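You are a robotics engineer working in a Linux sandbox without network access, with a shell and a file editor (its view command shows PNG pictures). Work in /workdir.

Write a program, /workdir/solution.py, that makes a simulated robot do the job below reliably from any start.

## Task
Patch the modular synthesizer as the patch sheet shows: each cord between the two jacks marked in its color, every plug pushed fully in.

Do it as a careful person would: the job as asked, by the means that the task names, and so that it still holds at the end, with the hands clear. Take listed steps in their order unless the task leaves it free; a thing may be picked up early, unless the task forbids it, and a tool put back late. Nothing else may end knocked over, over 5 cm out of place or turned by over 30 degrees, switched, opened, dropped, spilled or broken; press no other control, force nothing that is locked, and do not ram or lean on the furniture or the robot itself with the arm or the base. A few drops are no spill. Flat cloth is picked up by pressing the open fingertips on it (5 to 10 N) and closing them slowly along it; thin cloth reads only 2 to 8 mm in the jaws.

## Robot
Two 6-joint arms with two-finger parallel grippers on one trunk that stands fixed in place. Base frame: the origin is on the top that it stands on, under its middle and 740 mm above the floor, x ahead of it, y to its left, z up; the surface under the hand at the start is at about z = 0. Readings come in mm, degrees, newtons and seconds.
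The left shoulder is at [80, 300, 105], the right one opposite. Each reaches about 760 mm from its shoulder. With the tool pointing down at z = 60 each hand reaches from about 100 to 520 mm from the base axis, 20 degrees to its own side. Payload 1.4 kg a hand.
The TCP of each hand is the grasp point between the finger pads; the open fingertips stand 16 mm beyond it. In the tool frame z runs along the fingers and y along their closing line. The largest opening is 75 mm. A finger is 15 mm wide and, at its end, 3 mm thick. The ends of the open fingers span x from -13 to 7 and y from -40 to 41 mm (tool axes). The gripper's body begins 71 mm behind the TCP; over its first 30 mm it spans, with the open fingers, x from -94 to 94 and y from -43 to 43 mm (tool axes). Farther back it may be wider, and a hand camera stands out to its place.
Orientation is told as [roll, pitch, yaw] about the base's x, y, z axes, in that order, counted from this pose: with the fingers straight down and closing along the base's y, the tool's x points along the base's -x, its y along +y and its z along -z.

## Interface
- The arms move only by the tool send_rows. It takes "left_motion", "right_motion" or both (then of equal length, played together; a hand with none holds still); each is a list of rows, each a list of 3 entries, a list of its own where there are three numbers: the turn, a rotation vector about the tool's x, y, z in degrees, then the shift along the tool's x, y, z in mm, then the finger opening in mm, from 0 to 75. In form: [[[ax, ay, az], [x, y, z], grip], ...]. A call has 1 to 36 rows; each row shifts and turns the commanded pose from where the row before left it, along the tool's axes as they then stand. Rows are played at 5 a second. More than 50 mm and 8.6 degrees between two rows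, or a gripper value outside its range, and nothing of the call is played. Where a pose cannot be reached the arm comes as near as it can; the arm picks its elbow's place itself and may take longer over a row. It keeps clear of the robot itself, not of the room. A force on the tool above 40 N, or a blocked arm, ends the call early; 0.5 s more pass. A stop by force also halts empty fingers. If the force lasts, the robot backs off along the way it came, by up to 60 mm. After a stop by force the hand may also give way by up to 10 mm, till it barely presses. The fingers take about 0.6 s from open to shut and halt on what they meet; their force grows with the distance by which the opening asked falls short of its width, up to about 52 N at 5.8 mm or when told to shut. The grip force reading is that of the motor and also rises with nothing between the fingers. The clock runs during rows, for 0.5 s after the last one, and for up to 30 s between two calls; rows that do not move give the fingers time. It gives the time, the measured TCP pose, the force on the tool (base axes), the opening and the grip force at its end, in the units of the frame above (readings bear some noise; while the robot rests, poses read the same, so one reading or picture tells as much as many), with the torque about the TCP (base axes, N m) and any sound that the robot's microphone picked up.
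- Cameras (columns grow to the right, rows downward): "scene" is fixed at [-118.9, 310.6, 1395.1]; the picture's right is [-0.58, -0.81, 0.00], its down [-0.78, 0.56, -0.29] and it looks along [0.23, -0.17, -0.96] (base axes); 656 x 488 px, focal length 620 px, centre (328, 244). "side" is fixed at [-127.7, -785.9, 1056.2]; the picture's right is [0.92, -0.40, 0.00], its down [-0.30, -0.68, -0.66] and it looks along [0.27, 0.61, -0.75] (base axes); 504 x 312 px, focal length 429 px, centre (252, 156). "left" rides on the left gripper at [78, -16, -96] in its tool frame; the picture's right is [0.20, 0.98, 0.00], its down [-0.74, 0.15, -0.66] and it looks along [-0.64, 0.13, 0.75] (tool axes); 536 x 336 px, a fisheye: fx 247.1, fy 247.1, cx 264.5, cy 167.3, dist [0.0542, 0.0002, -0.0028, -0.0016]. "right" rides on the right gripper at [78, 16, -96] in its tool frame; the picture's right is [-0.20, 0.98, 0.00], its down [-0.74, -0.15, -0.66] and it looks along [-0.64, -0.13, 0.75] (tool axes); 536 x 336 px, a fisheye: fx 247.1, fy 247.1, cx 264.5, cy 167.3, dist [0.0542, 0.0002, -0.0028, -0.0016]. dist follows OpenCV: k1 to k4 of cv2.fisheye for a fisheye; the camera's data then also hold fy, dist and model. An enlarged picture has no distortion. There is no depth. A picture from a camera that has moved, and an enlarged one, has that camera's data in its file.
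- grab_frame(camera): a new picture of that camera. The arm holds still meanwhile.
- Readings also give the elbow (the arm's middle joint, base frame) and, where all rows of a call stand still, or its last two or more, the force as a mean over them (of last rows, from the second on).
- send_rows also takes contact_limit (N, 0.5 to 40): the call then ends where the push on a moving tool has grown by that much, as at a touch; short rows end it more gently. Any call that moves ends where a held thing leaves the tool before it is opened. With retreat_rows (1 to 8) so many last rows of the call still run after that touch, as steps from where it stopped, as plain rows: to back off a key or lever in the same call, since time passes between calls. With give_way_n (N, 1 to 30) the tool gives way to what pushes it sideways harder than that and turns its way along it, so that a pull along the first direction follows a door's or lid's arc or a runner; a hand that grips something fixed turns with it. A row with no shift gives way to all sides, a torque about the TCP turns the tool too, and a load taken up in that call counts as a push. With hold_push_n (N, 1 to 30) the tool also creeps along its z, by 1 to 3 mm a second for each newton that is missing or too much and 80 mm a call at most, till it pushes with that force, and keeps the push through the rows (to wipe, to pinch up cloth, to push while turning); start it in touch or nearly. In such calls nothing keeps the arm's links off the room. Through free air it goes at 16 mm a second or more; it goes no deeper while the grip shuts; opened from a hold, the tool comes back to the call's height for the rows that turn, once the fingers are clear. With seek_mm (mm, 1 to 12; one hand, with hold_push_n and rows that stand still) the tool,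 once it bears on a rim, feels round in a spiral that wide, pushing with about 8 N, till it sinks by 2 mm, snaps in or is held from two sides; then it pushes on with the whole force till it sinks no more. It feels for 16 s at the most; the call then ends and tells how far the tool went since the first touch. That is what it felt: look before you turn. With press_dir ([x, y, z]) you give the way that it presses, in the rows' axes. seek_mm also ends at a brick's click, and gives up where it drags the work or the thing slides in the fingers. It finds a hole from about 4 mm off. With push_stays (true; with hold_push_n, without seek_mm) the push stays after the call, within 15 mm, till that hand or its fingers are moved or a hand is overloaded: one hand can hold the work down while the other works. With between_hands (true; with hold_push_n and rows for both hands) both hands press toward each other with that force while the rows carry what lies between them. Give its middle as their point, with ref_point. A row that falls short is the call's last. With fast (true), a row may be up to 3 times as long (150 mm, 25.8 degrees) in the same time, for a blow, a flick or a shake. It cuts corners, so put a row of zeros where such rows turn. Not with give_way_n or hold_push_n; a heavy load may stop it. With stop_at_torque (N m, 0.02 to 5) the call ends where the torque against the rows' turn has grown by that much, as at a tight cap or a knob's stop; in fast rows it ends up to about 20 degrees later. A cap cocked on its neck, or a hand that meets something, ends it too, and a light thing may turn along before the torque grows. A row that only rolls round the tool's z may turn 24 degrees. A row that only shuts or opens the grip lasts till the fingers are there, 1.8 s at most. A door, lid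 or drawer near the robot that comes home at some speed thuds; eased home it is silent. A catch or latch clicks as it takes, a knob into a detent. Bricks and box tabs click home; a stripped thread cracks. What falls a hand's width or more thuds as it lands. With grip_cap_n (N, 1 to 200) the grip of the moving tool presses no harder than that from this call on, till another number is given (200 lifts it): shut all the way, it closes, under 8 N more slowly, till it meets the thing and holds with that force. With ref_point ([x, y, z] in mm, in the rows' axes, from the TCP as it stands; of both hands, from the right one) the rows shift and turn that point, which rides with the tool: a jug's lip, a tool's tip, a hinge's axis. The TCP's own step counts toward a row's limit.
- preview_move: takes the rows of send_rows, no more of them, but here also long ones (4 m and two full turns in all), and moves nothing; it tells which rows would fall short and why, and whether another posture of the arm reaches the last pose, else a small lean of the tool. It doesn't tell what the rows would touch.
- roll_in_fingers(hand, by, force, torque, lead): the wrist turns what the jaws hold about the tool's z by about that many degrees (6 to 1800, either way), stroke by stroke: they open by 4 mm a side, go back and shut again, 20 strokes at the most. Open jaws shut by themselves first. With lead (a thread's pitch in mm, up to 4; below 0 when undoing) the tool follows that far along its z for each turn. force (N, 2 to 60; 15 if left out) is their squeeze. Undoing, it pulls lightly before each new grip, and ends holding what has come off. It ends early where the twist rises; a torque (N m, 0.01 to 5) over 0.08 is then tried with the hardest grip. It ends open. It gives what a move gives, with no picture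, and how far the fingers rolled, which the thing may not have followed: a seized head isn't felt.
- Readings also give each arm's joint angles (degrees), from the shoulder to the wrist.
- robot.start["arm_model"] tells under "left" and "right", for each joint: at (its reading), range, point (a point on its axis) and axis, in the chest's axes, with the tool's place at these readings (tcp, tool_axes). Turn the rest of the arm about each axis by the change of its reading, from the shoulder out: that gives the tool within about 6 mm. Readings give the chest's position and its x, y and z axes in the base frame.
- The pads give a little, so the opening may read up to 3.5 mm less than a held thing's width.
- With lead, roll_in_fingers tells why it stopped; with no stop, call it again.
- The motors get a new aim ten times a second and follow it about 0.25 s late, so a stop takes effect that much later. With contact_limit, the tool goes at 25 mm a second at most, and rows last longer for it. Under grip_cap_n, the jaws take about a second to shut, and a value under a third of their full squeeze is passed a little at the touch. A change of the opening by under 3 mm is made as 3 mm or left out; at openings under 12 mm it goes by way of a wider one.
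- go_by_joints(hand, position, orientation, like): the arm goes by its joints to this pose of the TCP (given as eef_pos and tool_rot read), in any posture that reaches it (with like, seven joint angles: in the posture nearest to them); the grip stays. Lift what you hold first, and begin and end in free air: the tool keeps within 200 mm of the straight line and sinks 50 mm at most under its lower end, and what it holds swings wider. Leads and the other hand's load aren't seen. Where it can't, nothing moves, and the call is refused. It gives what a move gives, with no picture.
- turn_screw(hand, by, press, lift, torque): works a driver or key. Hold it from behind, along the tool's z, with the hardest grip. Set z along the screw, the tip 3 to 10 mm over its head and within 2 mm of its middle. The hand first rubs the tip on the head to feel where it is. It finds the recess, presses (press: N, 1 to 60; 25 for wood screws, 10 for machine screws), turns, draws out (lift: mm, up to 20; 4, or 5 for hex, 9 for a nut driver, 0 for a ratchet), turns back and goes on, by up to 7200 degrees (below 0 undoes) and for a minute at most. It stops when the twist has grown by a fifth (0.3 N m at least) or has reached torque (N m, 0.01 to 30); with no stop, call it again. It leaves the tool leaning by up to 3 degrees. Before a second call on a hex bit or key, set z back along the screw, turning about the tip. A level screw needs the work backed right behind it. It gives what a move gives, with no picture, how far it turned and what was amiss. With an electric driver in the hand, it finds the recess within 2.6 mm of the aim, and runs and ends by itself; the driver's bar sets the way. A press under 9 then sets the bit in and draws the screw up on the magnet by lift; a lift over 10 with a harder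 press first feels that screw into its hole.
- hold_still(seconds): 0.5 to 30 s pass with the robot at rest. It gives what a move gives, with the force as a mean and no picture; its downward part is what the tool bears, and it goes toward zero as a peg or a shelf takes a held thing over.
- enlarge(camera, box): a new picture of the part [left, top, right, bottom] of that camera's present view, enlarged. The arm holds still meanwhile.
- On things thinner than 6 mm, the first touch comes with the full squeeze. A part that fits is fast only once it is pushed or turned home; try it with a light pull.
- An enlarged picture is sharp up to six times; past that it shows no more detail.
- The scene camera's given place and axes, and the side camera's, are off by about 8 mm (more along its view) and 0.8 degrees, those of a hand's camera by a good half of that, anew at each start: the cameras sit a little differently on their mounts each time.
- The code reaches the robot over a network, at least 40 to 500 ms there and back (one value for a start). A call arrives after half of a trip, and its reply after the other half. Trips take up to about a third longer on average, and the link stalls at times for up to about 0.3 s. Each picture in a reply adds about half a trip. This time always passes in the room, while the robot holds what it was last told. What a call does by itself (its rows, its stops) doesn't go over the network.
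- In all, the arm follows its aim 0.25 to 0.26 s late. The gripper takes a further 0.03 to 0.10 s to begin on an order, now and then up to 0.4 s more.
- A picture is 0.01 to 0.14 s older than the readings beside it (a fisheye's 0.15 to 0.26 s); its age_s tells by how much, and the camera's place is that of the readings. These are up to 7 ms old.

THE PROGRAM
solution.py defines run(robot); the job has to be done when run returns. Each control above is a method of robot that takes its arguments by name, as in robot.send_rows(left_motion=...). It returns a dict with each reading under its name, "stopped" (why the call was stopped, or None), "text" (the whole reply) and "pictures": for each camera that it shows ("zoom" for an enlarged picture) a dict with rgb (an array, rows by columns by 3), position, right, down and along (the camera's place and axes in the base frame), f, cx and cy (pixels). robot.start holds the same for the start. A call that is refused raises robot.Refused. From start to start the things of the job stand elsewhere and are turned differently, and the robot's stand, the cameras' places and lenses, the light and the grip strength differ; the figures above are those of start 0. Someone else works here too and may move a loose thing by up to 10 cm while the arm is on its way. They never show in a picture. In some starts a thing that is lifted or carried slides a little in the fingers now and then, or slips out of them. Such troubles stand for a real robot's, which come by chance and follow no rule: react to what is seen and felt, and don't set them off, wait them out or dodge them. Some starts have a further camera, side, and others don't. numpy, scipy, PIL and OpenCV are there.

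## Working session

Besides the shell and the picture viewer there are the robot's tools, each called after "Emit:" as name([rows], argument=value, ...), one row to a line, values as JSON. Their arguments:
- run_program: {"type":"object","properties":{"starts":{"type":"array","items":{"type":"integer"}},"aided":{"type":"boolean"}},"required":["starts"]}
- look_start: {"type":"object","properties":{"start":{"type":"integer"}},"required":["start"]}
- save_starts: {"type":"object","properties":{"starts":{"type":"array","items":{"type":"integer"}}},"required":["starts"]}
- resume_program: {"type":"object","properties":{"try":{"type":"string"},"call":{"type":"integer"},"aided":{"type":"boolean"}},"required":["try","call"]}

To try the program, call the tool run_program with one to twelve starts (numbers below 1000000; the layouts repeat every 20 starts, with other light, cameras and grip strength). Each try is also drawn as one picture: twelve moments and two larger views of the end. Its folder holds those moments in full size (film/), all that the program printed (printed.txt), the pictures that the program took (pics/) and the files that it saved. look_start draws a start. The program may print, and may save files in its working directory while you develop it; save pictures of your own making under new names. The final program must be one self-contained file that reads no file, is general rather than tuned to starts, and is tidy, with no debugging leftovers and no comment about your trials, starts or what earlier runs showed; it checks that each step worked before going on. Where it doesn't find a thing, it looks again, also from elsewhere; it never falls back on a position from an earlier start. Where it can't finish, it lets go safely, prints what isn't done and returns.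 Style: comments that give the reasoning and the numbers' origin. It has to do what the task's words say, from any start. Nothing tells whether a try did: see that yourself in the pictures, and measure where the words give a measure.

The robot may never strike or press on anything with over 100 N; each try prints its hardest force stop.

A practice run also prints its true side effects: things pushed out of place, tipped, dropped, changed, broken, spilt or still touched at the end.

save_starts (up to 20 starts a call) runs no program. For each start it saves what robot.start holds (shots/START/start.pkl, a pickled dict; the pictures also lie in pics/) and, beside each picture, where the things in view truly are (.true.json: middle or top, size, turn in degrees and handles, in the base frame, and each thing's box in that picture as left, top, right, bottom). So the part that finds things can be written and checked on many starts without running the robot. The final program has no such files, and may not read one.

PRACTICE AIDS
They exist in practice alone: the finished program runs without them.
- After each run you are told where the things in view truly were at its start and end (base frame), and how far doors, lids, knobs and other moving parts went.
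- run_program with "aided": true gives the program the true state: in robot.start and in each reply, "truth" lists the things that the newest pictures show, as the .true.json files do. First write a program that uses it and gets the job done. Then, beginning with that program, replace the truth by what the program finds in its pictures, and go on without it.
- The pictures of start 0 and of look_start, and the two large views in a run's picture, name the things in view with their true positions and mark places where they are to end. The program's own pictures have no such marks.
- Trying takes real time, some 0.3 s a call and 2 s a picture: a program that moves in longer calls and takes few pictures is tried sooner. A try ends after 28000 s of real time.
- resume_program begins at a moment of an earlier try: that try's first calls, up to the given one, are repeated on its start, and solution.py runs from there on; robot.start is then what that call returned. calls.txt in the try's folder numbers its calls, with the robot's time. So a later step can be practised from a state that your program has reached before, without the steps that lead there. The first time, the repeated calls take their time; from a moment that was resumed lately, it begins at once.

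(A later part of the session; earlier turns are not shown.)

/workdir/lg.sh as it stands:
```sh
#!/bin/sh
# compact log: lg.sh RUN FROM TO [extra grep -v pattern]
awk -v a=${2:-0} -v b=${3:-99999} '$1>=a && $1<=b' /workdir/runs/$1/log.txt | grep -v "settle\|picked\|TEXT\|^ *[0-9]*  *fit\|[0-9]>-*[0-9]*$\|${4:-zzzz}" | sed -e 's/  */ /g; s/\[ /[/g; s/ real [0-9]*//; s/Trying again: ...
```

```bash
cd /workdir; for r in 311; do echo == $r; sh lg.sh 024_start$r | sed 's/close [0-9]* [^|]*/close/g' | cut -c1-380; done
```

```text
== 311
|cal [6, 6] [258.3 232.8 61 ]
104  1 12/12 r[9 -345 -45] az179 z7 r[9 -305 -45] az179 z6|pick l|held 4 [-4 10] a26|held 5 [-5 11] a67 T[0]/0|enter 15|b0|t2.4|t0.6|t0.8|t9.6|e 11.8|e 16.9|az 180
236  7 11/11 r[80 -273 -44] az246 z8|pick l|held 10 [-5 13] a9|held 11 [-11 19] a61 s0.31 a9 T[6]/8|enter 0|back 1.5 12|t4.5|t1.3|t0.3|t9.3|e 9.5|e 15.7|az 140|Pn4 29.0 snap|b0|SEATED 0
390  14 10/10|reach 15|back 10.75 15|took l [-2 5] az 179|enter 10|back -1.0 16|t2.6|t0.6|t0.4|t8.8|e 9.9|e 16.8|az 210|Pn4 28.6 snap|b0|SEATED 10
496  18 10/10 y[11 225 -45] az175 z9 y[11 265 -45] az175 z8|pick l|held 21 [-6 12] a30 s0.30 a28|held 22 [-7 13] a66 T[1]/1|enter 1|b0|t2.2|t9.8|e 13.7|e 16.7|az 260|Pn4 28.9 snap|b0|SEATED 1
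612  25 9/9 y[71 228 -45] az157 z9|pick l|held 28 [-1 11] a0 s0.30 a0|held 29 [-7 18] a64 T[3]/4|enter 12|b0|t3.1|t0.9|t0.5|t8.2|e 8.1|e 17.2|az 191|Pn3 29.8 snap|back -1.5 31|SEATED 12
746  32 8/8 g[10 305 -45] az175 z9 g[12 344 -45] az173 z8|pick l|held 35 [-6 12] a30|held 36 [-10 19] a64 T[1]/4|enter 8|back 1.5 37|t5.8|t1.5|t1.6|t9.3|e 10.6|e 18.0|az 160
866  38 7/7 g[88 272 -45] az111 z8|pick l|held 41 [-3 7] a21|held 42 [-8 10] a60 T[8]/7|enter 15|b0|t1.6|t0.3|t0.2|t8.9|e 9.4|e 17.2|az 180|Pn4 28.5 snap|b0|SEATED 15
1008  45 6/6|reach 8|back 11.25 46|took l [-4 7] az 161|enter 4|b0|t2.7|t8.9|e 9.4|e 17.5|az 190|Pn3 28.7 snap|b0|SEATED 4
1103  49 6/6 o[11 -426 -45] az181 z-0 o[11 -386 -45] az180 z-0|pick r|held 52 [-3 9] a26|held 53 [-5 12] a67 T[1]/0|enter 7|b0|t0.4|t9.5|e 16.3|az 190
1201  55 4/5|close|pick r|close 58|close|!! the orange plug is not as it was seen 60
1241  61 5/5 o[118 -281 -44] az267 z4|pick r|close 63|close 64|!! the orange plug is not as it was seen 65
1277  66 4/5|close|close|close|close|pick l|close|close|!! the orange plug cannot be taken like this 74
1379  75 5/5 o[277 -96 -45] az69 z-1|DRAW OUT orange|reach 7|back 12.0 76|took l [-3 7] az 209|lay left o[60 300 -45] az180 r0
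1446  77 6/6 o[-48 381 -45] az155 z8 o[45 324 -45] az352 z6|pick l|close|close|held 82 [-2 14] a30|held 83 [-4 15] a53 T[15]/13|enter 11|b0|t2.0|t5.3|e 4.2|e 5.3|e 7.2|e 6.2|e 5.4|back 1.25 85|missed: the plug did not go into back jack 4|held 86 [-4 14] a62 T[6]/4|enter 11|back 1.0 87|t1.3|t6.6|e 4.8|e 6.7|e 16.7|az 200|Pn3 28.2 snap|b0|SEATED 11
1656  89 5/5 o[40 264 -45] az146 z9|pick l|held 92 [-3 13] a12|held 93 [-3 11] a70 T[2]/2|enter 5|back 4.0 94|missed: the plug has slid in the fingers|held 95 [-4 7] a70 T[2]/3|enter 5|b0|t1.4|t13.5|e 15.3|b0|az 180|e 14.8|e 16.5|Pn5 28.2 snap|b0|SEATED 5
1805  99 4/4 b[10 385 -45] az173 z9 b[10 424 -45] az174 z8|pick l|held 102 [-3 11] a29|held 103 [-6 14] a66 T[0]/1|enter 2|back -2.0 104|t3.4|t-0.1|t-0.3|t9.5|e 13.3|e 15.9|az 109|Pn3 27.7 snap|no bearings|b0|SEATED 2
1942  106 3/3 b[129 242 -45] az115 z8|pick l|held 109 [-1 12] a-16 s0.30 a-13|held 110 [-5 15] a57 T[10]/9|enter 14|b0|t3.3|t5.9|e 5.5|e 6.2|e 5.4|e 14.1|e 24.0|back None 112|az 181|grip w=0.0 az 181|GONE 14|!! the blue plug in back jack 7 was not gripped 113
2078  114 3/3 b[90 -90 7] az151 z11|pick l|held 117 [2 10] a-21|held 118 [3 18] a52 s0.06 a-21 T[140]/14|enter 14|back None 119|t14.3|missed: the tip is not where it was seen|held 120 [6 16] a14 T[140]/52|held 121 [10 17] a-9 T[141]/76|held 122 [3 15] a55 s0.08 a-9 T[141]/12|enter 14|back None 123|t15.4|missed: the tip is not where it was seen|!! the blue plug would not go into
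2261  125 3/3 b[-21 220 -45] az238 z11|pick l|held 128 [-6 10] a17 s0.35 a28|!! in row 4 (left hand): the held thing left the tool|!! in row 6 (left hand): the force on the tool passed its limit at 40 N|PANEL MOVED [260.9 232.5 61 ]
2332  131 2/3|DRAW OUT blue|reach 2|b0|heard pop|took l [-3 4] az 251|lay left b[60 300 -45] az180 r0
2396  133 3/4 b[43 286 -45] az51 z9|close|close|close 136|close 137|close 138|close 139|close 140|close 141|close 142|close 143|close 144|close 145|close 146|close 147|pick l back|held 150 [1 10] -1,-180 a180|lay left b[10 320 -45] az160 r0
2556  151 3/4 b[22 341 -45] az123 z9|close|close|close 154|close 155|close 156|close 157|close 158|close 159|close 160|close 161|close 162|close 163|close 164|close 165|close 166|pick l|held 169 [-3 11] a20|!! in row 2 (left hand): the held thing left the tool
2736  171 4/4 b[-80 231 -45] az105 z9 b[205 166 -45] az102 z8|pick l|held 174 [1 12] a27 s0.31 a28|!! in row 4 (left hand): the held thing left the tool
2804  176 4/4 b[173 113 -45] az114 z11 b[-85 219 -45] az108 z9|pick l|held 179 [-1 12] a24 s0.35 a41|!! in row 4 (left hand): the held thing left the tool
2872  181 4/4 b[-85 183 -45] az92 z12 b[182 18 -45] az66 z9|pick l|held 184 [-2 12] a29 s0.34 a28|!! in row 4 (left hand): the held thing left the tool
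2941  186 4/4 b[-85 171 -45] az96 z11 b[182 15 -44] az65 z10|pick l|held 189 [-2 7] a17 s0.33 a19|!! in row 4 (left hand): the held thing left the tool
3018  191 4/4 b[-86 165 -45] az91 z12 b[177 44 -45] az90 z5|pick l|held 194 [3 12] a36 s0.34 a39|held 195 [-2 13] a29 s0.35 a39|!! in row 4 (left hand): the held thing left the tool
3099  197 4/4 p[12 -264 -45] az180 z4 p[11 -224 -45] az181 z2|pick r|held 200 [-3 9] a24|held 201 [-6 12] a66 T[]/6|enter 6|back 1.25 202|t0.3|t9.3|e 17.2|az 200|Pn3 29.8 snap|b0|SEATED 6
3216  204 3/3 p[7 -248 -45] az216 z6|pick l|held 207 [-4 11] a-2|held 208 [-8 16] a64 T[]/3|enter 3|no bearings|b0|t4.4|t-0.0|t0.3|t8.3|e 10.1|e 16.9|az 101|Pn4 28.1 snap|b0|SEATED 3
3363  211 2/2 b[-80 112 -45] az94 z10 b[165 16 -45] az110 z6|pick l|held 214 [-3 9] a23 s0.39 a25|!! in row 4 (left hand): the held thing left the tool
3430  216 2/2 b[-82 116 -45] az84 z10 b[181 41 -45] az116 z7|pick l|held 219 [-1 14] a28 s0.36 a36|!! in row 4 (left hand): the held thing left the tool|PANEL MOVED [257.6 232 61 ]
3505  221 2/2 b[-93 107 -45] az90 z9 b[136 127 7] az94 z4|pick l|close|close|!! the blue plug is not as it was seen 225
3537  226 2/2 b[-93 107 -45] az90 z9 b[153 128 -45] az265 z5|pick l|!! in row 4 (left hand): the held thing left the tool
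3585  230 2/2 b[-88 102 -45] az95 z8 b[164 124 -46] az277 z8|pick l|held 233 [-7 6] a30 s0.04 a31|!! the blue plug was not taken as it should be 234|lay left b[10 260 -45] az180 r0
3645  235 2/2 b[17 262 -45] az181 z10 b[-105 119 -45] az209 z9|pick l|held 238 [-10 4] a17|held 239 [-13 7] a4|held 240 [-6 5] a-1 s0.33 a4 T[69]/69|held 241 [-8 11] a66 T[2]/2|enter 2|b0|t2.5|t1.0|t-0.2|t10.3|e 12.8|e 15.8|az 111|Pn4 28.1 snap|b0|SEATED 2
3831  244 1/1 b[-81 181 -45] az234 z9|pick l|held 247 [-5 15] a31|!! in row 1 (left hand): the held thing left the tool
3890  249 1/1 b[189 118 -45] az212 z6|pick l|held 252 [-4 11] a14|held 253 [-8 18] a72 T[6]/2|enter 14|b0|t5.3|t6.4|e 4.7|e 6.3|e 9.8|e 9.0|e 7.9|back 2.75 255|missed: the plug did not go into back jack 7|held 256 [-7 13] a83 T[16]/17|enter 14|back 1.25 257|t0.5|t9.1|e 15.5|az 180|Pn3 27.3 snap|b0|SEATED 14
4072  259 0/0|inspect 0|b0|inspect 1|inspect 2|b0|inspect 10|b0|inspect 3|b0|inspect 11|b0|inspect 4|b0|inspect 12|b0|inspect 5|b0|inspect 6|b0|inspect 14|b0|inspect 15|b0|!! All cords are patched and all plugs are home 271|END seated 12 previews 227
```

```bash
cd /workdir && wc -l m/*.py && cat m/a_geom.py m/b_panel.py
```

```text
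   165 m/a_geom.py
   193 m/b_panel.py
   249 m/c_plug.py
    48 m/d_sheet.py
   288 m/e_arm.py
   297 m/f_plan.py
   809 m/g_job.py
  2049 total
"""Patch a modular synthesizer as its patch sheet shows.

The fixed camera finds the synthesizer, the sheet and the plugs. The arms' readings are off by
centimetres, so each hand first learns its own errors from pictures of the front panel. A plug is
picked off the mat with a light pinch, swung upright between the pads against the synthesizer's
back wall, measured in the hand camera, set into its jack and pushed until it snaps home.
A plug that is too far from its jack, or lies the wrong way round, is first laid down nearer.

Lengths are in mm, angles in degrees, forces in N. "The world" is the base frame as the fixed
camera sees it.
"""
import copy
import functools
import itertools
import re
from dataclasses import dataclass

import cv2
import numpy as np
from scipy.optimize import least_squares
from scipy.spatial.transform import Rotation

UP = np.array([0.0, 0.0, 1.0])
TOOL_DOWN = np.diag([-1.0, 1.0, -1.0])  # the tool's axes at orientation [0, 0, 0]


class Trouble(Exception):
    """A step did not work; the caller looks again and tries anew."""


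class Unreachable(Trouble):
    """A pose lies outside the joints' range."""


# ---------------------------------------------------------------------------------- geometry

def norm(v):
    return np.linalg.norm(v, axis=-1)


def unit(v):
    v = np.asarray(v, float)
    return v / (norm(v)[..., None] + 1e-12)


def turn(vector):
    """Rotation matrix of a rotation vector."""
    return cv2.Rodrigues(np.radians(np.asarray(vector, float)))[0]


def turn_vector(matrix):
    return Rotation.from_matrix(matrix).as_rotvec(degrees=True)


def heading(azimuth, rise=0.0):
    """Unit vectors from their azimuth and their angle above the horizontal."""
    a, r = np.broadcast_arrays(np.radians(azimuth), np.radians(rise))
    return np.stack([np.cos(a) * np.cos(r), np.sin(a) * np.cos(r), np.sin(r)], -1)


def azimuth_of(v):
    return np.degrees(np.arctan2(v[1], v[0]))


def wrapped(angle):
    return (angle + 180) % 360 - 180


def to_segment(points, a, b):
    """Distance of points from the segment a-b."""
    t = np.clip((points - a) @ (b - a) / ((b - a) @ (b - a) + 1e-9), 0, 1)
    return norm(points - a - t[..., None] * (b - a))


def to_box(points, low, high):
    """Distance of points from a box, negative inside."""
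    d = np.maximum(np.subtract(low, points), points - high)
    return norm(np.maximum(d, 0)) + np.minimum(d.max(-1), 0)


def grid(x0, x1, y0, y1, z, per_mm):
    """Points of a level rectangle, laid out like a picture from above: x up, y to the left."""
    x, y = np.meshgrid(x1 - np.arange((x1 - x0) * per_mm) / per_mm,
                       y1 - np.arange((y1 - y0) * per_mm) / per_mm, indexing='ij')
    return np.stack([x, y, np.full_like(x, z)], -1)


def fine_peak(score, row, column):
    """(column, row) of a peak to a fraction of a pixel, by a parabola through its neighbours."""
    def shift(left, middle, right):
        return 0.5 * (left - right) / min(left - 2 * middle + right, -1e-9)
    return np.array([column + shift(*score[row, column - 1:column + 2]),
                     row + shift(*score[row - 1:row + 2, column])])


class View:
    """A picture with the camera that took it; the columns of R are right, down and along."""

    def __init__(self, picture):
        self.rgb = picture['rgb']
        self.p = np.array(picture['position'], float)
        axes = np.stack([picture['right'], picture['down'], picture['along']], 1)
        self.R = Rotation.from_matrix(axes).as_matrix()
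        self.f = picture['f']
        self.centre = np.array([picture['cx'], picture['cy']])
        self.fisheye = np.array(picture['dist']) if picture.get('model') == 'fisheye' else None
        self.size = np.array(self.rgb.shape[1::-1])
        self.maps = {}  # what has been worked out from the picture

    def placed(self, p, R):
        view = copy.copy(self)
        view.p, view.R = p, R
        return view

    def moved(self, change):
        """The same picture with the camera shifted by change[:3] and turned by change[3:]."""
        return self.placed(self.p + change[:3], turn(change[3:6]) @ self.R)

    def _bent(self, angle):
        return angle * np.polyval(np.r_[self.fisheye[::-1], 1], angle * angle)

    def pixel(self, points):
        d = (np.asarray(points, float) - self.p) @ self.R
        if self.fisheye is None:
            return self.centre + self.f * d[..., :2] / np.maximum(d[..., 2:], 1e-3)
        r = norm(d[..., :2]) + 1e-9
        angle = np.minimum(np.arctan2(r, d[..., 2]), 1.6)
        return self.centre + self.f * d[..., :2] * (self._bent(angle) / r)[..., None]

    def ray(self, pixels):
        m = (np.asarray(pixels, float) - self.centre) / self.f
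        if self.fisheye is None:
            return np.concatenate([m, np.ones_like(m[..., :1])], -1) @ self.R.T
        r, table = norm(m)[..., None] + 1e-9, np.linspace(0, 1.6, 400)
        angle = np.interp(r, self._bent(table), table)
        return np.concatenate([m * np.sin(angle) / r, np.cos(angle)], -1) @ self.R.T

    def at_height(self, pixels, z):
        d = self.ray(pixels)
        return self.p + d * ((z - self.p[2]) / np.minimum(d[..., 2], -1e-3))[..., None]

    def sees(self, points, margin=0):
        uv = self.pixel(points)
        return ((uv > margin) & (uv < self.size - 1 - margin)).all(-1)

    def sample(self, image, points):
        """What an image of this view holds where the points (rows by columns by 3) appear."""
        uv = self.pixel(points).astype(np.float32)
        return cv2.remap(image, uv[..., 0], uv[..., 1], cv2.INTER_LINEAR)

    def box_round(self, point, radius, square):
        """A box for enlarge that shows so many mm to each side of the point, if it can."""
        half = np.full(2, self.f * radius / norm(point - self.p))
        if not square:
            half[0] *= self.size[0] / self.size[1]
        half = half * min(1, (self.size / 2 / half).min())
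        middle = np.clip(self.pixel(point), half, self.size - half)
        return [int(v) for v in np.r_[middle - half, middle + half]]

    @property
    def whiteness(self):
        """The weakest colour channel: print and metal are bright in it, coloured cords dark."""
        return self.rgb.min(2).astype(np.float32)


# ------------------------------------------------------------------------------ the synthesizer
# Measured in pictures. The panel's frame has its origin on the panel in the middle of the front
# row of jacks, x toward the back and y to the left.

MAT_TOP, PANEL_TOP = 9.0, 61.0
JACKS = np.array([[46.0 * row, 154.0 - 44 * column, 0.5] for row in (0, 1) for column in range(8)])
KNOBS = np.array([[102.0, 154.0 - 44 * column, 0] for column in range(8)])
KNOB_RADIUS, KNOB_HEIGHT = 11.0, 17.0
FRONT_WALL, BACK_WALL, HALF_WIDTH = -31.0, 139.0, 191.0  # the width with the wooden cheeks
MAT_FRONT, MAT_BACK, MAT_HALF_WIDTH = -75.0, 260.0, 455.0


def jack_name(jack):
    return f"{('front', 'back')[jack // 8]} jack {jack % 8 + 1}"


def rough_panel(view):
    """Origin and yaw of the dark panel amid its light mat, to a centimetre or two."""
    per_mm, best = 0.25, (-np.inf, None, None)
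    shape = grid(FRONT_WALL - 36, BACK_WALL + 28, -220, 220, 0, per_mm)
    inside = to_box(shape, [FRONT_WALL - 6, -184, -1], [BACK_WALL, 184, 1]) < 0
    weights = (~inside / (~inside).sum() - inside / inside.sum()).astype(np.float32)
    ground = np.log(cv2.medianBlur(view.rgb.max(2), 11) + 10.0).astype(np.float32)  # without print
    for yaw in range(-40, 41, 4):
        points = grid(40, 720, -700, 700, PANEL_TOP, per_mm) @ turn(yaw * UP).T
        image = np.where(view.sees(points), view.sample(ground, points), np.median(ground))
        _, top, _, (column, row) = cv2.minMaxLoc(cv2.matchTemplate(image, weights, cv2.TM_CCORR))
        if top > best[0]:
            best = top, points[row, column] - turn(yaw * UP) @ shape[0, 0], yaw
    return best[1:]


def nut_map(view, points, per_mm):
    """How much each of these points looks like the middle of a jack's bright nut."""
    n = int(9 * per_mm)
    r = np.hypot(*np.mgrid[-n:n + 1, -n:n + 1]) / per_mm
    ring = cv2.GaussianBlur(((r > 3.5) & (r < 6.6)).astype(np.float32), (0, 0), 0.8)
    image = cv2.copyMakeBorder(view.sample(view.whiteness, points), n, n, n, n,
                               cv2.BORDER_REPLICATE)
    return cv2.matchTemplate(image, ring, cv2.TM_CCOEFF_NORMED) * view.sees(points, 15)


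class Panel:
    """Where the panel is, how it looks, and from that where any camera is that sees it."""

    PER_MM = 3.0
    # Patches with print in them: both halves of each jack's label, and each knob's label.
    MARKS = np.array([[x, y + side, 0] for x in (-15.5, 30.5) for y in JACKS[:8, 1]
                      for side in (-8, 8)] + [[83, y, 0] for y in JACKS[:8, 1]])

    def __init__(self, views, origin, yaw):
        """From enlarged views of the fixed camera and a rough pose."""
        self.o, self.R = origin, turn(yaw * UP)
        nuts = self._nuts(views)

        def misfit(x):
            jacks = JACKS @ turn(x[8] * UP).T + [x[6], x[7], 0]
            errors = [views[k].moved(x).pixel(self.world(jacks[j])) - uv for k, j, uv in nuts]
            # The camera's own errors are about 8 mm and 0.8 degrees, mostly along its view.
            return np.r_[np.ravel(errors) / 0.3, x[:6] / [5, 5, 10, 0.5, 0.5, 0.5]]

        fit = least_squares(misfit, np.zeros(9), loss='soft_l1')
        if len({j for _, j, _ in nuts}) < 13 or np.median(np.abs(fit.fun)) > 3:
            raise Trouble('the jacks were not found')
        self.o, self.R = self.world([fit.x[6], fit.x[7], 0]), self.R @ turn(fit.x[8] * UP)
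        self.camera_error = fit.x[:6]
        points = self.world(grid(-40, 145, -185, 185, 0, self.PER_MM))
        views = [view.moved(self.camera_error) for view in views]
        weights = [cv2.distanceTransform(view.sees(points, 2).astype(np.uint8), cv2.DIST_L2, 3)
                   .clip(1e-6, 60) for view in views]
        self.texture = np.average([view.sample(view.whiteness, points) for view in views],
                                  0, weights).astype(np.float32)

    def _nuts(self, views):
        """(view, jack, pixel) for each nut seen, numbered by the grid that fits most of them."""
        points = grid(-70, 120, -230, 230, JACKS[0, 2], 2)
        seen = []
        for k, view in enumerate(views):
            score = nut_map(view, self.world(points), 2)
            peaks = (score == cv2.dilate(score, np.ones((31, 31)))) & (score > 0.5)
            for row, column in np.argwhere(peaks[1:-1, 1:-1]) + 1:
                seen.append((k, points[0, 0] - np.r_[fine_peak(score, row, column)[::-1], 0] / 2))
        if len(seen) < 13:
            raise Trouble('the jacks were not found')
        places = np.array([place for _, place in seen])
        grids = (place + (JACKS - jack) @ turn(yaw * UP).T for place in places for jack in JACKS
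                 if norm(place - jack) < 65 for yaw in np.arange(-6, 7, 1.5))
        best = min(grids, key=lambda g: norm(places[:, None] - g).min(0).clip(0, 6).sum())
        return [(k, norm(best - place).argmin(), views[k].pixel(self.world(place)))
                for k, place in seen if norm(best - place).min() < 6]

    def world(self, points):
        return np.asarray(points, float) @ self.R.T + self.o

    def local(self, points):
        return (np.asarray(points, float) - self.o) @ self.R

    def beside(self, points):
        """How far points lie outside the case's outline as seen from above."""
        return to_box(self.local(points)[..., :2], [FRONT_WALL, -HALF_WIDTH],
                      [BACK_WALL, HALF_WIDTH])

    def cheeks(self, points):
        """The distance of points from the wooden cheeks."""
        on = self.local(points)
        on[..., 1] = np.abs(on[..., 1])
        return to_box(on, [FRONT_WALL - 2, HALF_WIDTH - 14, -PANEL_TOP],
                      [BACK_WALL + 2, HALF_WIDTH, 4])

    def distance(self, points):
        """Of points from the case, its cheeks and its knobs."""
        on = self.local(points)
        case = to_box(on, [FRONT_WALL, -HALF_WIDTH, -PANEL_TOP], [BACK_WALL, HALF_WIDTH, 1])
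        knobs = np.maximum(norm(on[..., None, :2] - KNOBS[:, :2]).min(-1) - KNOB_RADIUS,
                           on[..., 2] - KNOB_HEIGHT)
        return np.min([case, self.cheeks(points), knobs], 0)

    def _drawn(self, view):
        """The panel as this camera should see it."""
        width, height = view.size
        pixels = np.stack(np.meshgrid(np.arange(2 * width), np.arange(2 * height)), -1) / 2 - 0.25
        on = self.local(view.at_height(pixels, self.o[2])).astype(np.float32)
        image = cv2.remap(self.texture, (185 - on[..., 1]) * self.PER_MM,
                          (145 - on[..., 0]) * self.PER_MM, cv2.INTER_LINEAR)
        image = cv2.resize(image, (int(width), int(height)), interpolation=cv2.INTER_AREA)
        return cv2.GaussianBlur(image, (0, 0), 0.6)

    def _matches(self, view, reach):
        """Marks and the pixels at which they are seen, sought within reach pixels."""
        drawn, image = self._drawn(view), view.whiteness
        if reach > 8:
            drawn, image = (cv2.GaussianBlur(i, (0, 0), 1.0) for i in (drawn, image))
        half = (8, 16) if reach > 20 else (6, 11)
        corners = np.array([[a * half[0], b * half[1], 0] for a in (-1, 1) for b in (-1, 1)])
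        points, pixels = [], []
        for mark in self.MARKS:
            uv = view.pixel(self.world(mark + corners))
            if not view.sees(self.world(mark + corners), 1).all() or \
                    cv2.contourArea(cv2.convexHull(uv.astype(np.float32))) < 90:
                continue
            (u0, v0), (u1, v1) = uv.min(0).astype(int), uv.max(0).astype(int) + 2
            left, top = max(u0 - reach, 0), max(v0 - reach, 0)
            score = cv2.matchTemplate(image[top:v1 + reach, left:u1 + reach],
                                      drawn[v0:v1, u0:u1], cv2.TM_CCOEFF_NORMED)
            _, best, _, (column, row) = cv2.minMaxLoc(score)
            if best > 0.6 and 0 < row < len(score) - 1 and 0 < column < len(score[0]) - 1:
                points.append(self.world(mark))
                pixels.append(view.pixel(points[-1]) + fine_peak(score, row, column)
                              + [left - u0, top - v0])
        return np.array(points), np.array(pixels)

    def locate(self, view, coarse):
        """The view with its camera where it truly was, or None."""
        change, rng = np.zeros(6), np.random.default_rng(0)
        for reach in (70, 14, 4, 3)[0 if coarse else 1:]:
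            points, pixels = self._matches(view.moved(change), reach)
            if len(points) < 6:
                return None

            def errors(x):
                return view.moved(x).pixel(points) - pixels

            if reach > 8:
                # A wide search also finds wrong labels: keep the largest set that agrees.
                now = errors(change)
                slope = np.stack([errors(change + d) - now for d in np.eye(6)], -1)
                agreeing = []
                for _ in range(200):
                    k = rng.choice(len(points), 3, replace=False)
                    A = np.vstack([slope[k].reshape(6, 6), np.diag([.1, .1, .1, .4, .4, .4])])
                    step = np.linalg.lstsq(A, np.r_[now[k].ravel(), np.zeros(6)], rcond=None)[0]
                    agreeing.append(norm(now - slope @ step) < 2 + reach / 20)
                keep = max(agreeing, key=np.sum)
                points, pixels = points[keep], pixels[keep]
            change = least_squares(lambda x: np.r_[errors(x).ravel(), x[:3] / 30, x[3:] / 8],
                                   change, loss='soft_l1', f_scale=0.4).x
        # Marks along a single line would leave the camera free to swing round it.
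        good = self.local(points[norm(errors(change)) < 0.6])
        return view.moved(change) if len(good) >= 8 and good[:, :2].std(0).min() > 12 else None

    def follow(self, view):
        """Take up the place where the fixed camera now sees the panel; True if it has moved."""
        found = self.locate(view, False) or self.locate(view, True)
        if found is None:
            return False
        seen = view.at_height(found.pixel(self.world(JACKS)), self.o[2] + JACKS[0, 2])
        if norm(seen - self.world(JACKS)).max() < 2:
            return False
        self.R = turn((azimuth_of(seen[0] - seen[7]) - 90) * UP)
        self.o = seen.mean(0) - self.R @ JACKS.mean(0)
        return True
```

```bash
cd /workdir && cat m/c_plug.py
```

```text
# ------------------------------------------------------------------------------------ the plugs
# A quarter-inch plug, measured from its tip: the shaft, a metal collar, the coloured barrel and
# a tapered strain relief. Collar and barrel are equally thick.

COLLAR, BARREL, MIDDLE, RELIEF, PLUG_END = 30.0, 38.5, 50.0, 61.0, 72.0
SHAFT_RADIUS, BARREL_RADIUS = 3.175, 7.0
# Each colour's range of hue, and the saturation that the beige mat itself shows in that range.
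COLOURS = {'red': (-15, 11, 0.1), 'orange': (19, 35, 0.3), 'yellow': (42, 66, 0.25),
           'green': (90, 155, 0.1), 'blue': (200, 240, 0.1), 'purple': (255, 310, 0.1)}


def colourfulness(rgb, colour):
    """How strongly each pixel shows this colour, from 0 to about 0.7."""
    low, high, floor = COLOURS[colour]
    hue, saturation, value = cv2.split(cv2.cvtColor(rgb.astype(np.float32), cv2.COLOR_RGB2HSV))
    beyond = np.abs(wrapped(hue - (low + high) / 2)) - (high - low) / 2
    saturation = saturation * value / (value + 12)  # the hue of a nearly black pixel is noise
    return np.clip(1 - beyond / 6, 0, 1) * np.maximum(saturation - floor, 0)


def tint_of(view, colour):
    if colour not in view.maps:
        view.maps[colour] = colourfulness(view.rgb, colour)
    return view.maps[colour]


@dataclass
class Plug:
    colour: str
    middle: np.ndarray  # of the barrel
    way: np.ndarray  # unit vector toward the tip
    score: float = 0.0

    def at(self, from_tip):
        return self.middle + np.multiply.outer(MIDDLE - np.asarray(from_tip, float), self.way)

    def is_like(self, other):
        return bool(self.colour == other.colour and norm(self.middle - other.middle) < 15
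                    and self.way @ other.way > 0.7)

    def moved_along_sight(self, eye, by):
        """The pose that looks the same from the eye, with the tip so much farther along its way."""
        sight = self.at(0) - eye
        tip, sight = sight * (1 + by / (sight @ self.way)), unit(self.at(BARREL) - eye)
        depth = np.sqrt(max(BARREL ** 2 - norm(np.cross(tip, sight)) ** 2, 0))
        way = unit(tip - sight * (tip @ sight - depth))
        return Plug(self.colour, eye + tip - MIDDLE * way, way, self.score)

    def seen_from(self, p, R):
        return Plug(self.colour, (self.middle - p) @ R, self.way @ R, self.score)

    def carried_by(self, p, R):
        return Plug(self.colour, p + R @ self.middle, R @ self.way, self.score)


def outline():
    """The plug's edges in pieces of five points, and whether each piece bounds the colour.

    A point is: distance from the tip, offset to the side, offset toward the camera, the same for
    an end face (whose far rim is the outline if it is turned to the camera), offset along the
    picture of the axis; then the outward direction, as to the side and along the axis.
    """
    pieces, t = [], np.linspace(0, 1, 5)

    def add(coloured, *columns):
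        pieces.append((np.stack(np.broadcast_arrays(*columns), -1), coloured))

    for side in (-1, 1):
        for start in (3, 12, 21):
            add(False, start + 7 * t, side * SHAFT_RADIUS, 0, 0, 0, side, 0)
        add(False, COLLAR + 1 + 6 * t, side * BARREL_RADIUS, 0, 0, 0, side, 0)
        for start in (BARREL + 1, MIDDLE):
            add(True, start + 10 * t, side * BARREL_RADIUS, 0, 0, 0, side, 0)
        angle = side * np.radians(40 * t)
        add(False, SHAFT_RADIUS, SHAFT_RADIUS * np.sin(angle), 0, 0, SHAFT_RADIUS * np.cos(angle),
            np.sin(angle), np.cos(angle))
        for start in (5, 35):
            angle = side * np.radians(start + 25 * t)
            add(True, BARREL, BARREL_RADIUS * np.sin(angle), BARREL_RADIUS * np.cos(angle),
                0, 0, 0, 1)
        angle = side * np.radians(42 + 22 * t)
        across, depth = BARREL_RADIUS * np.sin(angle), BARREL_RADIUS * np.cos(angle)
        add(False, COLLAR, across, 0, depth, 0, 0, 1)
        add(True, RELIEF, across, 0, -depth, 0, 0, -1)
    return np.concatenate([p for p, _ in pieces]), np.array([c for _, c in pieces])


OUTLINE, COLOURED = outline()
FLANKS = COLOURED & (OUTLINE[::5, 6] == 0)  # the barrel's sides, which fingers on it partly hide


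def outline_points(view, middles, ways):
    """The outline's points and outward directions for many poses of a plug."""
    sight = unit(middles - view.p)
    facing = np.sum(sight * ways, -1, keepdims=True)
    side = unit(np.cross(ways, sight))
    near, along = unit(facing * ways - sight), unit(ways - facing * sight)
    directions = np.stack([ways, side, near, near * np.sign(facing), along], 1)
    offsets = np.c_[MIDDLE - OUTLINE[:, 0], OUTLINE[:, 1:5]]
    return middles[:, None] + offsets @ directions, OUTLINE[:, 5:] @ np.stack([side, along], 1)


def edge_strengths(view, colour, middles, ways, width):
    """For many poses, the contrast across each piece of the outline, width mm to either side."""
    blur = round(max(0.6, 0.6 * width * view.f / norm(middles[0] - view.p)), 1)
    if blur not in view.maps:
        # The logarithm makes an edge in the gripper's shadow count as much as one in the light.
        view.maps[blur] = cv2.GaussianBlur(np.log(view.rgb + np.float32(20)) / 3, (0, 0), blur)
    if (colour, blur) not in view.maps:
        view.maps[colour, blur] = cv2.GaussianBlur(tint_of(view, colour), (0, 0), blur)
    points, outward = outline_points(view, middles, ways)
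    inside, outside = points - width * outward, points + width * outward
    step = np.dstack([view.sample(layer, inside) - view.sample(layer, outside)
                      for layer in (view.maps[colour, blur], view.maps[blur])])
    step = step * (view.sees(inside) & view.sees(outside))[..., None]
    step = step.reshape(len(middles), -1, 5, 4).mean(2)
    return np.where(COLOURED, step[..., 0], norm(step[..., 1:]))


def softened(strengths):
    """Roots keep a single strong edge from outvoting many weak ones."""
    return np.sign(strengths) * np.sqrt(np.abs(strengths) + 0.01) - 0.1


def outline_score(strengths, metal, flanks=1.0):
    return np.average(softened(strengths), -1, np.select([FLANKS, COLOURED], [flanks, 1], metal))


def fit_plug(views, guess, side, spread, widths, tries=600, flanks=1.0):
    """The pose near a guess whose outline fits the views best, by ever narrower random trials.

    spread is how far the guess may be off: in mm along the plug, toward side and across both,
    then in degrees toward side and across. widths go from coarse to fine.
    """
    side = unit(side - guess.way * (side @ guess.way))
    frame = np.array([guess.way, side, np.cross(guess.way, side)])
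    rng, spread = np.random.default_rng(0), np.array(spread, float)
    mean, scatter = np.zeros(5), np.eye(5)
    for width in np.repeat(widths, 3):
        trials = rng.multivariate_normal(mean, scatter, tries)
        x = trials * spread
        middles, ways = guess.middle + x[:, :3] @ frame, heading(x[:, 3], x[:, 4]) @ frame
        # At a coarse width the shaft's reflections would mislead, so the colour leads there.
        scores = np.mean([outline_score(edge_strengths(view, guess.colour, middles, ways, width),
                                        0.4 if width > 1 else 1.0, flanks) for view in views], 0)
        order = np.argsort(0.004 * (trials ** 2).sum(1) - scores)[:tries // 10]
        mean = trials[order[:tries // 30]].mean(0)
        scatter = 1.5 * np.cov(trials[order].T) + np.diag(np.minimum(
            0.25 * width * np.array([1, 1, 1, 2, 2]) / spread, 0.5) ** 2)
    best = order[:tries // 30]
    return Plug(guess.colour, middles[best].mean(0), unit(ways[best].mean(0)), scores[order[0]])


# Patches of a plug (from, to, offsets to the side) and what its colour counts there: the barrel,
# the strain relief, beside the relief, the shaft. These weights and those in likeness come from
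# a logistic fit to labelled pictures.
PATCHES = [(42, 58, (-5, -2.5, 0, 2.5, 5), 9), (64, 72, (-1.5, 0, 1.5), 7), (65, 71, (-8, 8), -6),
           (6, 26, (-1.5, 1.5), -11)]


def in_sight(view, colour, points):
    """For each point, 1 if it is in the picture and no cord of another colour covers it."""
    if (colour, 'others') not in view.maps:
        others = np.max([tint_of(view, other) for other in COLOURS if other != colour], 0)
        view.maps[colour, 'others'] = np.clip((0.25 - others) / 0.1, 0, 1)
    return view.sample(view.maps[colour, 'others'], points)


def colouring(view, colour, middles, ways):
    """For many poses, how well the colour keeps to the barrel and the cord: 16 at best."""
    axes = np.stack([ways, unit(np.cross(ways, middles - view.p))], 1)
    total, level = 0, None
    for start, end, offsets, weight in PATCHES:
        points = middles[:, None] + np.array(list(itertools.product(
            MIDDLE - np.linspace(start, end, 6), offsets))) @ axes
        tints = view.sample(tint_of(view, colour), points)
        if level is None:  # a highlight halves the barrel's own saturation
            level = 0.5 * np.percentile(tints, 85, 1)[:, None] + 0.02
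        free = in_sight(view, colour, points)
        # What is covered counts a little, as if it were half coloured.
        total += weight * np.average(free * np.minimum(tints / level, 1) + (1 - free) / 2, 1,
                                     0.1 + 0.9 * free)
    return total


def likeness(view, plug):
    """The log odds that a plug is truly there: both its barrel and its metal have to show."""
    pose = plug.middle[None], plug.way[None]
    strengths = edge_strengths(view, plug.colour, *pose, 1.0)[0]
    free = in_sight(view, plug.colour, outline_points(view, *pose)[0]).reshape(-1, 5).mean(1)
    parts = [max((softened(strengths) * free)[part].sum() / (0.3 + 0.7 * free)[part].sum(), 0)
             for part in (COLOURED, ~COLOURED)]
    return 45 * np.sqrt(np.prod(parts)) + colouring(view, plug.colour, *pose)[0] - 21


def lying_plugs(view, colour, panel):
    """What may be plugs of a colour on the mat or the panel, with their likeness as the score."""
    per_mm = view.f / norm(view.at_height(view.size / 2, MAT_TOP) - view.p)
    # A barrel is a spot of colour that is wider than the cord and narrower than the table.
    spots = cv2.GaussianBlur(tint_of(view, colour), (0, 0), 4 * per_mm)
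    spots -= cv2.GaussianBlur(spots, (0, 0), 12 * per_mm)
    highest = cv2.dilate(spots, np.ones((int(14 * per_mm) | 1,) * 2))
    peaks = sorted(np.argwhere((spots == highest) & (spots > 0.01)), key=lambda p: -spots[tuple(p)])
    along, across, azimuth = np.mgrid[-4:7:4, -3:4:3, 0:360:10].reshape(3, -1)
    ways, guesses = heading(azimuth), []
    shifts = along[:, None] * ways + across[:, None] * heading(azimuth + 90)
    for row, column in peaks[:16]:
        on_top, on_mat = (view.at_height([column, row], z + BARREL_RADIUS)
                          for z in (PANEL_TOP, MAT_TOP))
        if panel.local(on_mat)[0] > MAT_BACK + 30:  # the sheet has coloured spots too
            continue
        # Near the case's edge a spot may be on top of it or down beside it.
        inside = -panel.beside(on_top)
        for spot in [on_top] * int(inside > -2) + [on_mat] * int(inside < 8):
            middles = spot + shifts
            scores = 45 * outline_score(edge_strengths(view, colour, middles, ways, 2.5), 0.7) \
                + 0.5 * colouring(view, colour, middles, ways)
            turned = ways @ ways[scores.argmax()] < -0.7  # the other way round is tried as well
            guesses += [Plug(colour, middles[k], ways[k], scores[k])
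                        for k in (scores.argmax(), np.where(turned, scores, -np.inf).argmax())]
    found = []
    for guess in sorted(guesses, key=lambda plug: -plug.score)[:5]:
        if guess.score > 8:
            plug = fit_plug([view], guess, np.cross(UP, guess.way), [3, 2, 1, 10, 10], (2, 1), 150)
            sunk = max(-panel.distance(plug.at([2, 15, 30, 45, 60])).min(), 0)  # into the case
            plug.score = likeness(view, plug) - 0.4 * sunk
            # The wooden cheeks are orange too, and as wide as a barrel.
            sight = plug.middle + np.outer(np.arange(-8, 90, 4), unit(view.p - plug.middle))
            if panel.cheeks(sight).min() > 0.5 and view.sees(plug.at([15, 68])).all():
                found.append(plug)
    return found


def colour_share(view, plug):
    """How much of a standing plug shows its colour from above; a half if cords cover it."""
    points = plug.at([BARREL + 8, RELIEF])[:, None] + 4 * heading(np.arange(0, 360, 30))
    free = in_sight(view, plug.colour, points) > 0.5
    coloured = view.sample(tint_of(view, plug.colour), points) > 0.08
    return coloured[free].mean() if free.mean() > 0.5 else 0.5


def drawn_back(view, plug):
    """How far the barrel is seen behind this pose, along its axis; None if it isn't seen."""
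    shifts = np.arange(-8, 26, 0.25)
    scores = outline_score(edge_strengths(view, plug.colour, plug.at(MIDDLE + shifts),
                                          np.tile(plug.way, (len(shifts), 1)), 0.8), 0.0)
    return shifts[scores.argmax()] if scores.max() > 0.12 else None
```

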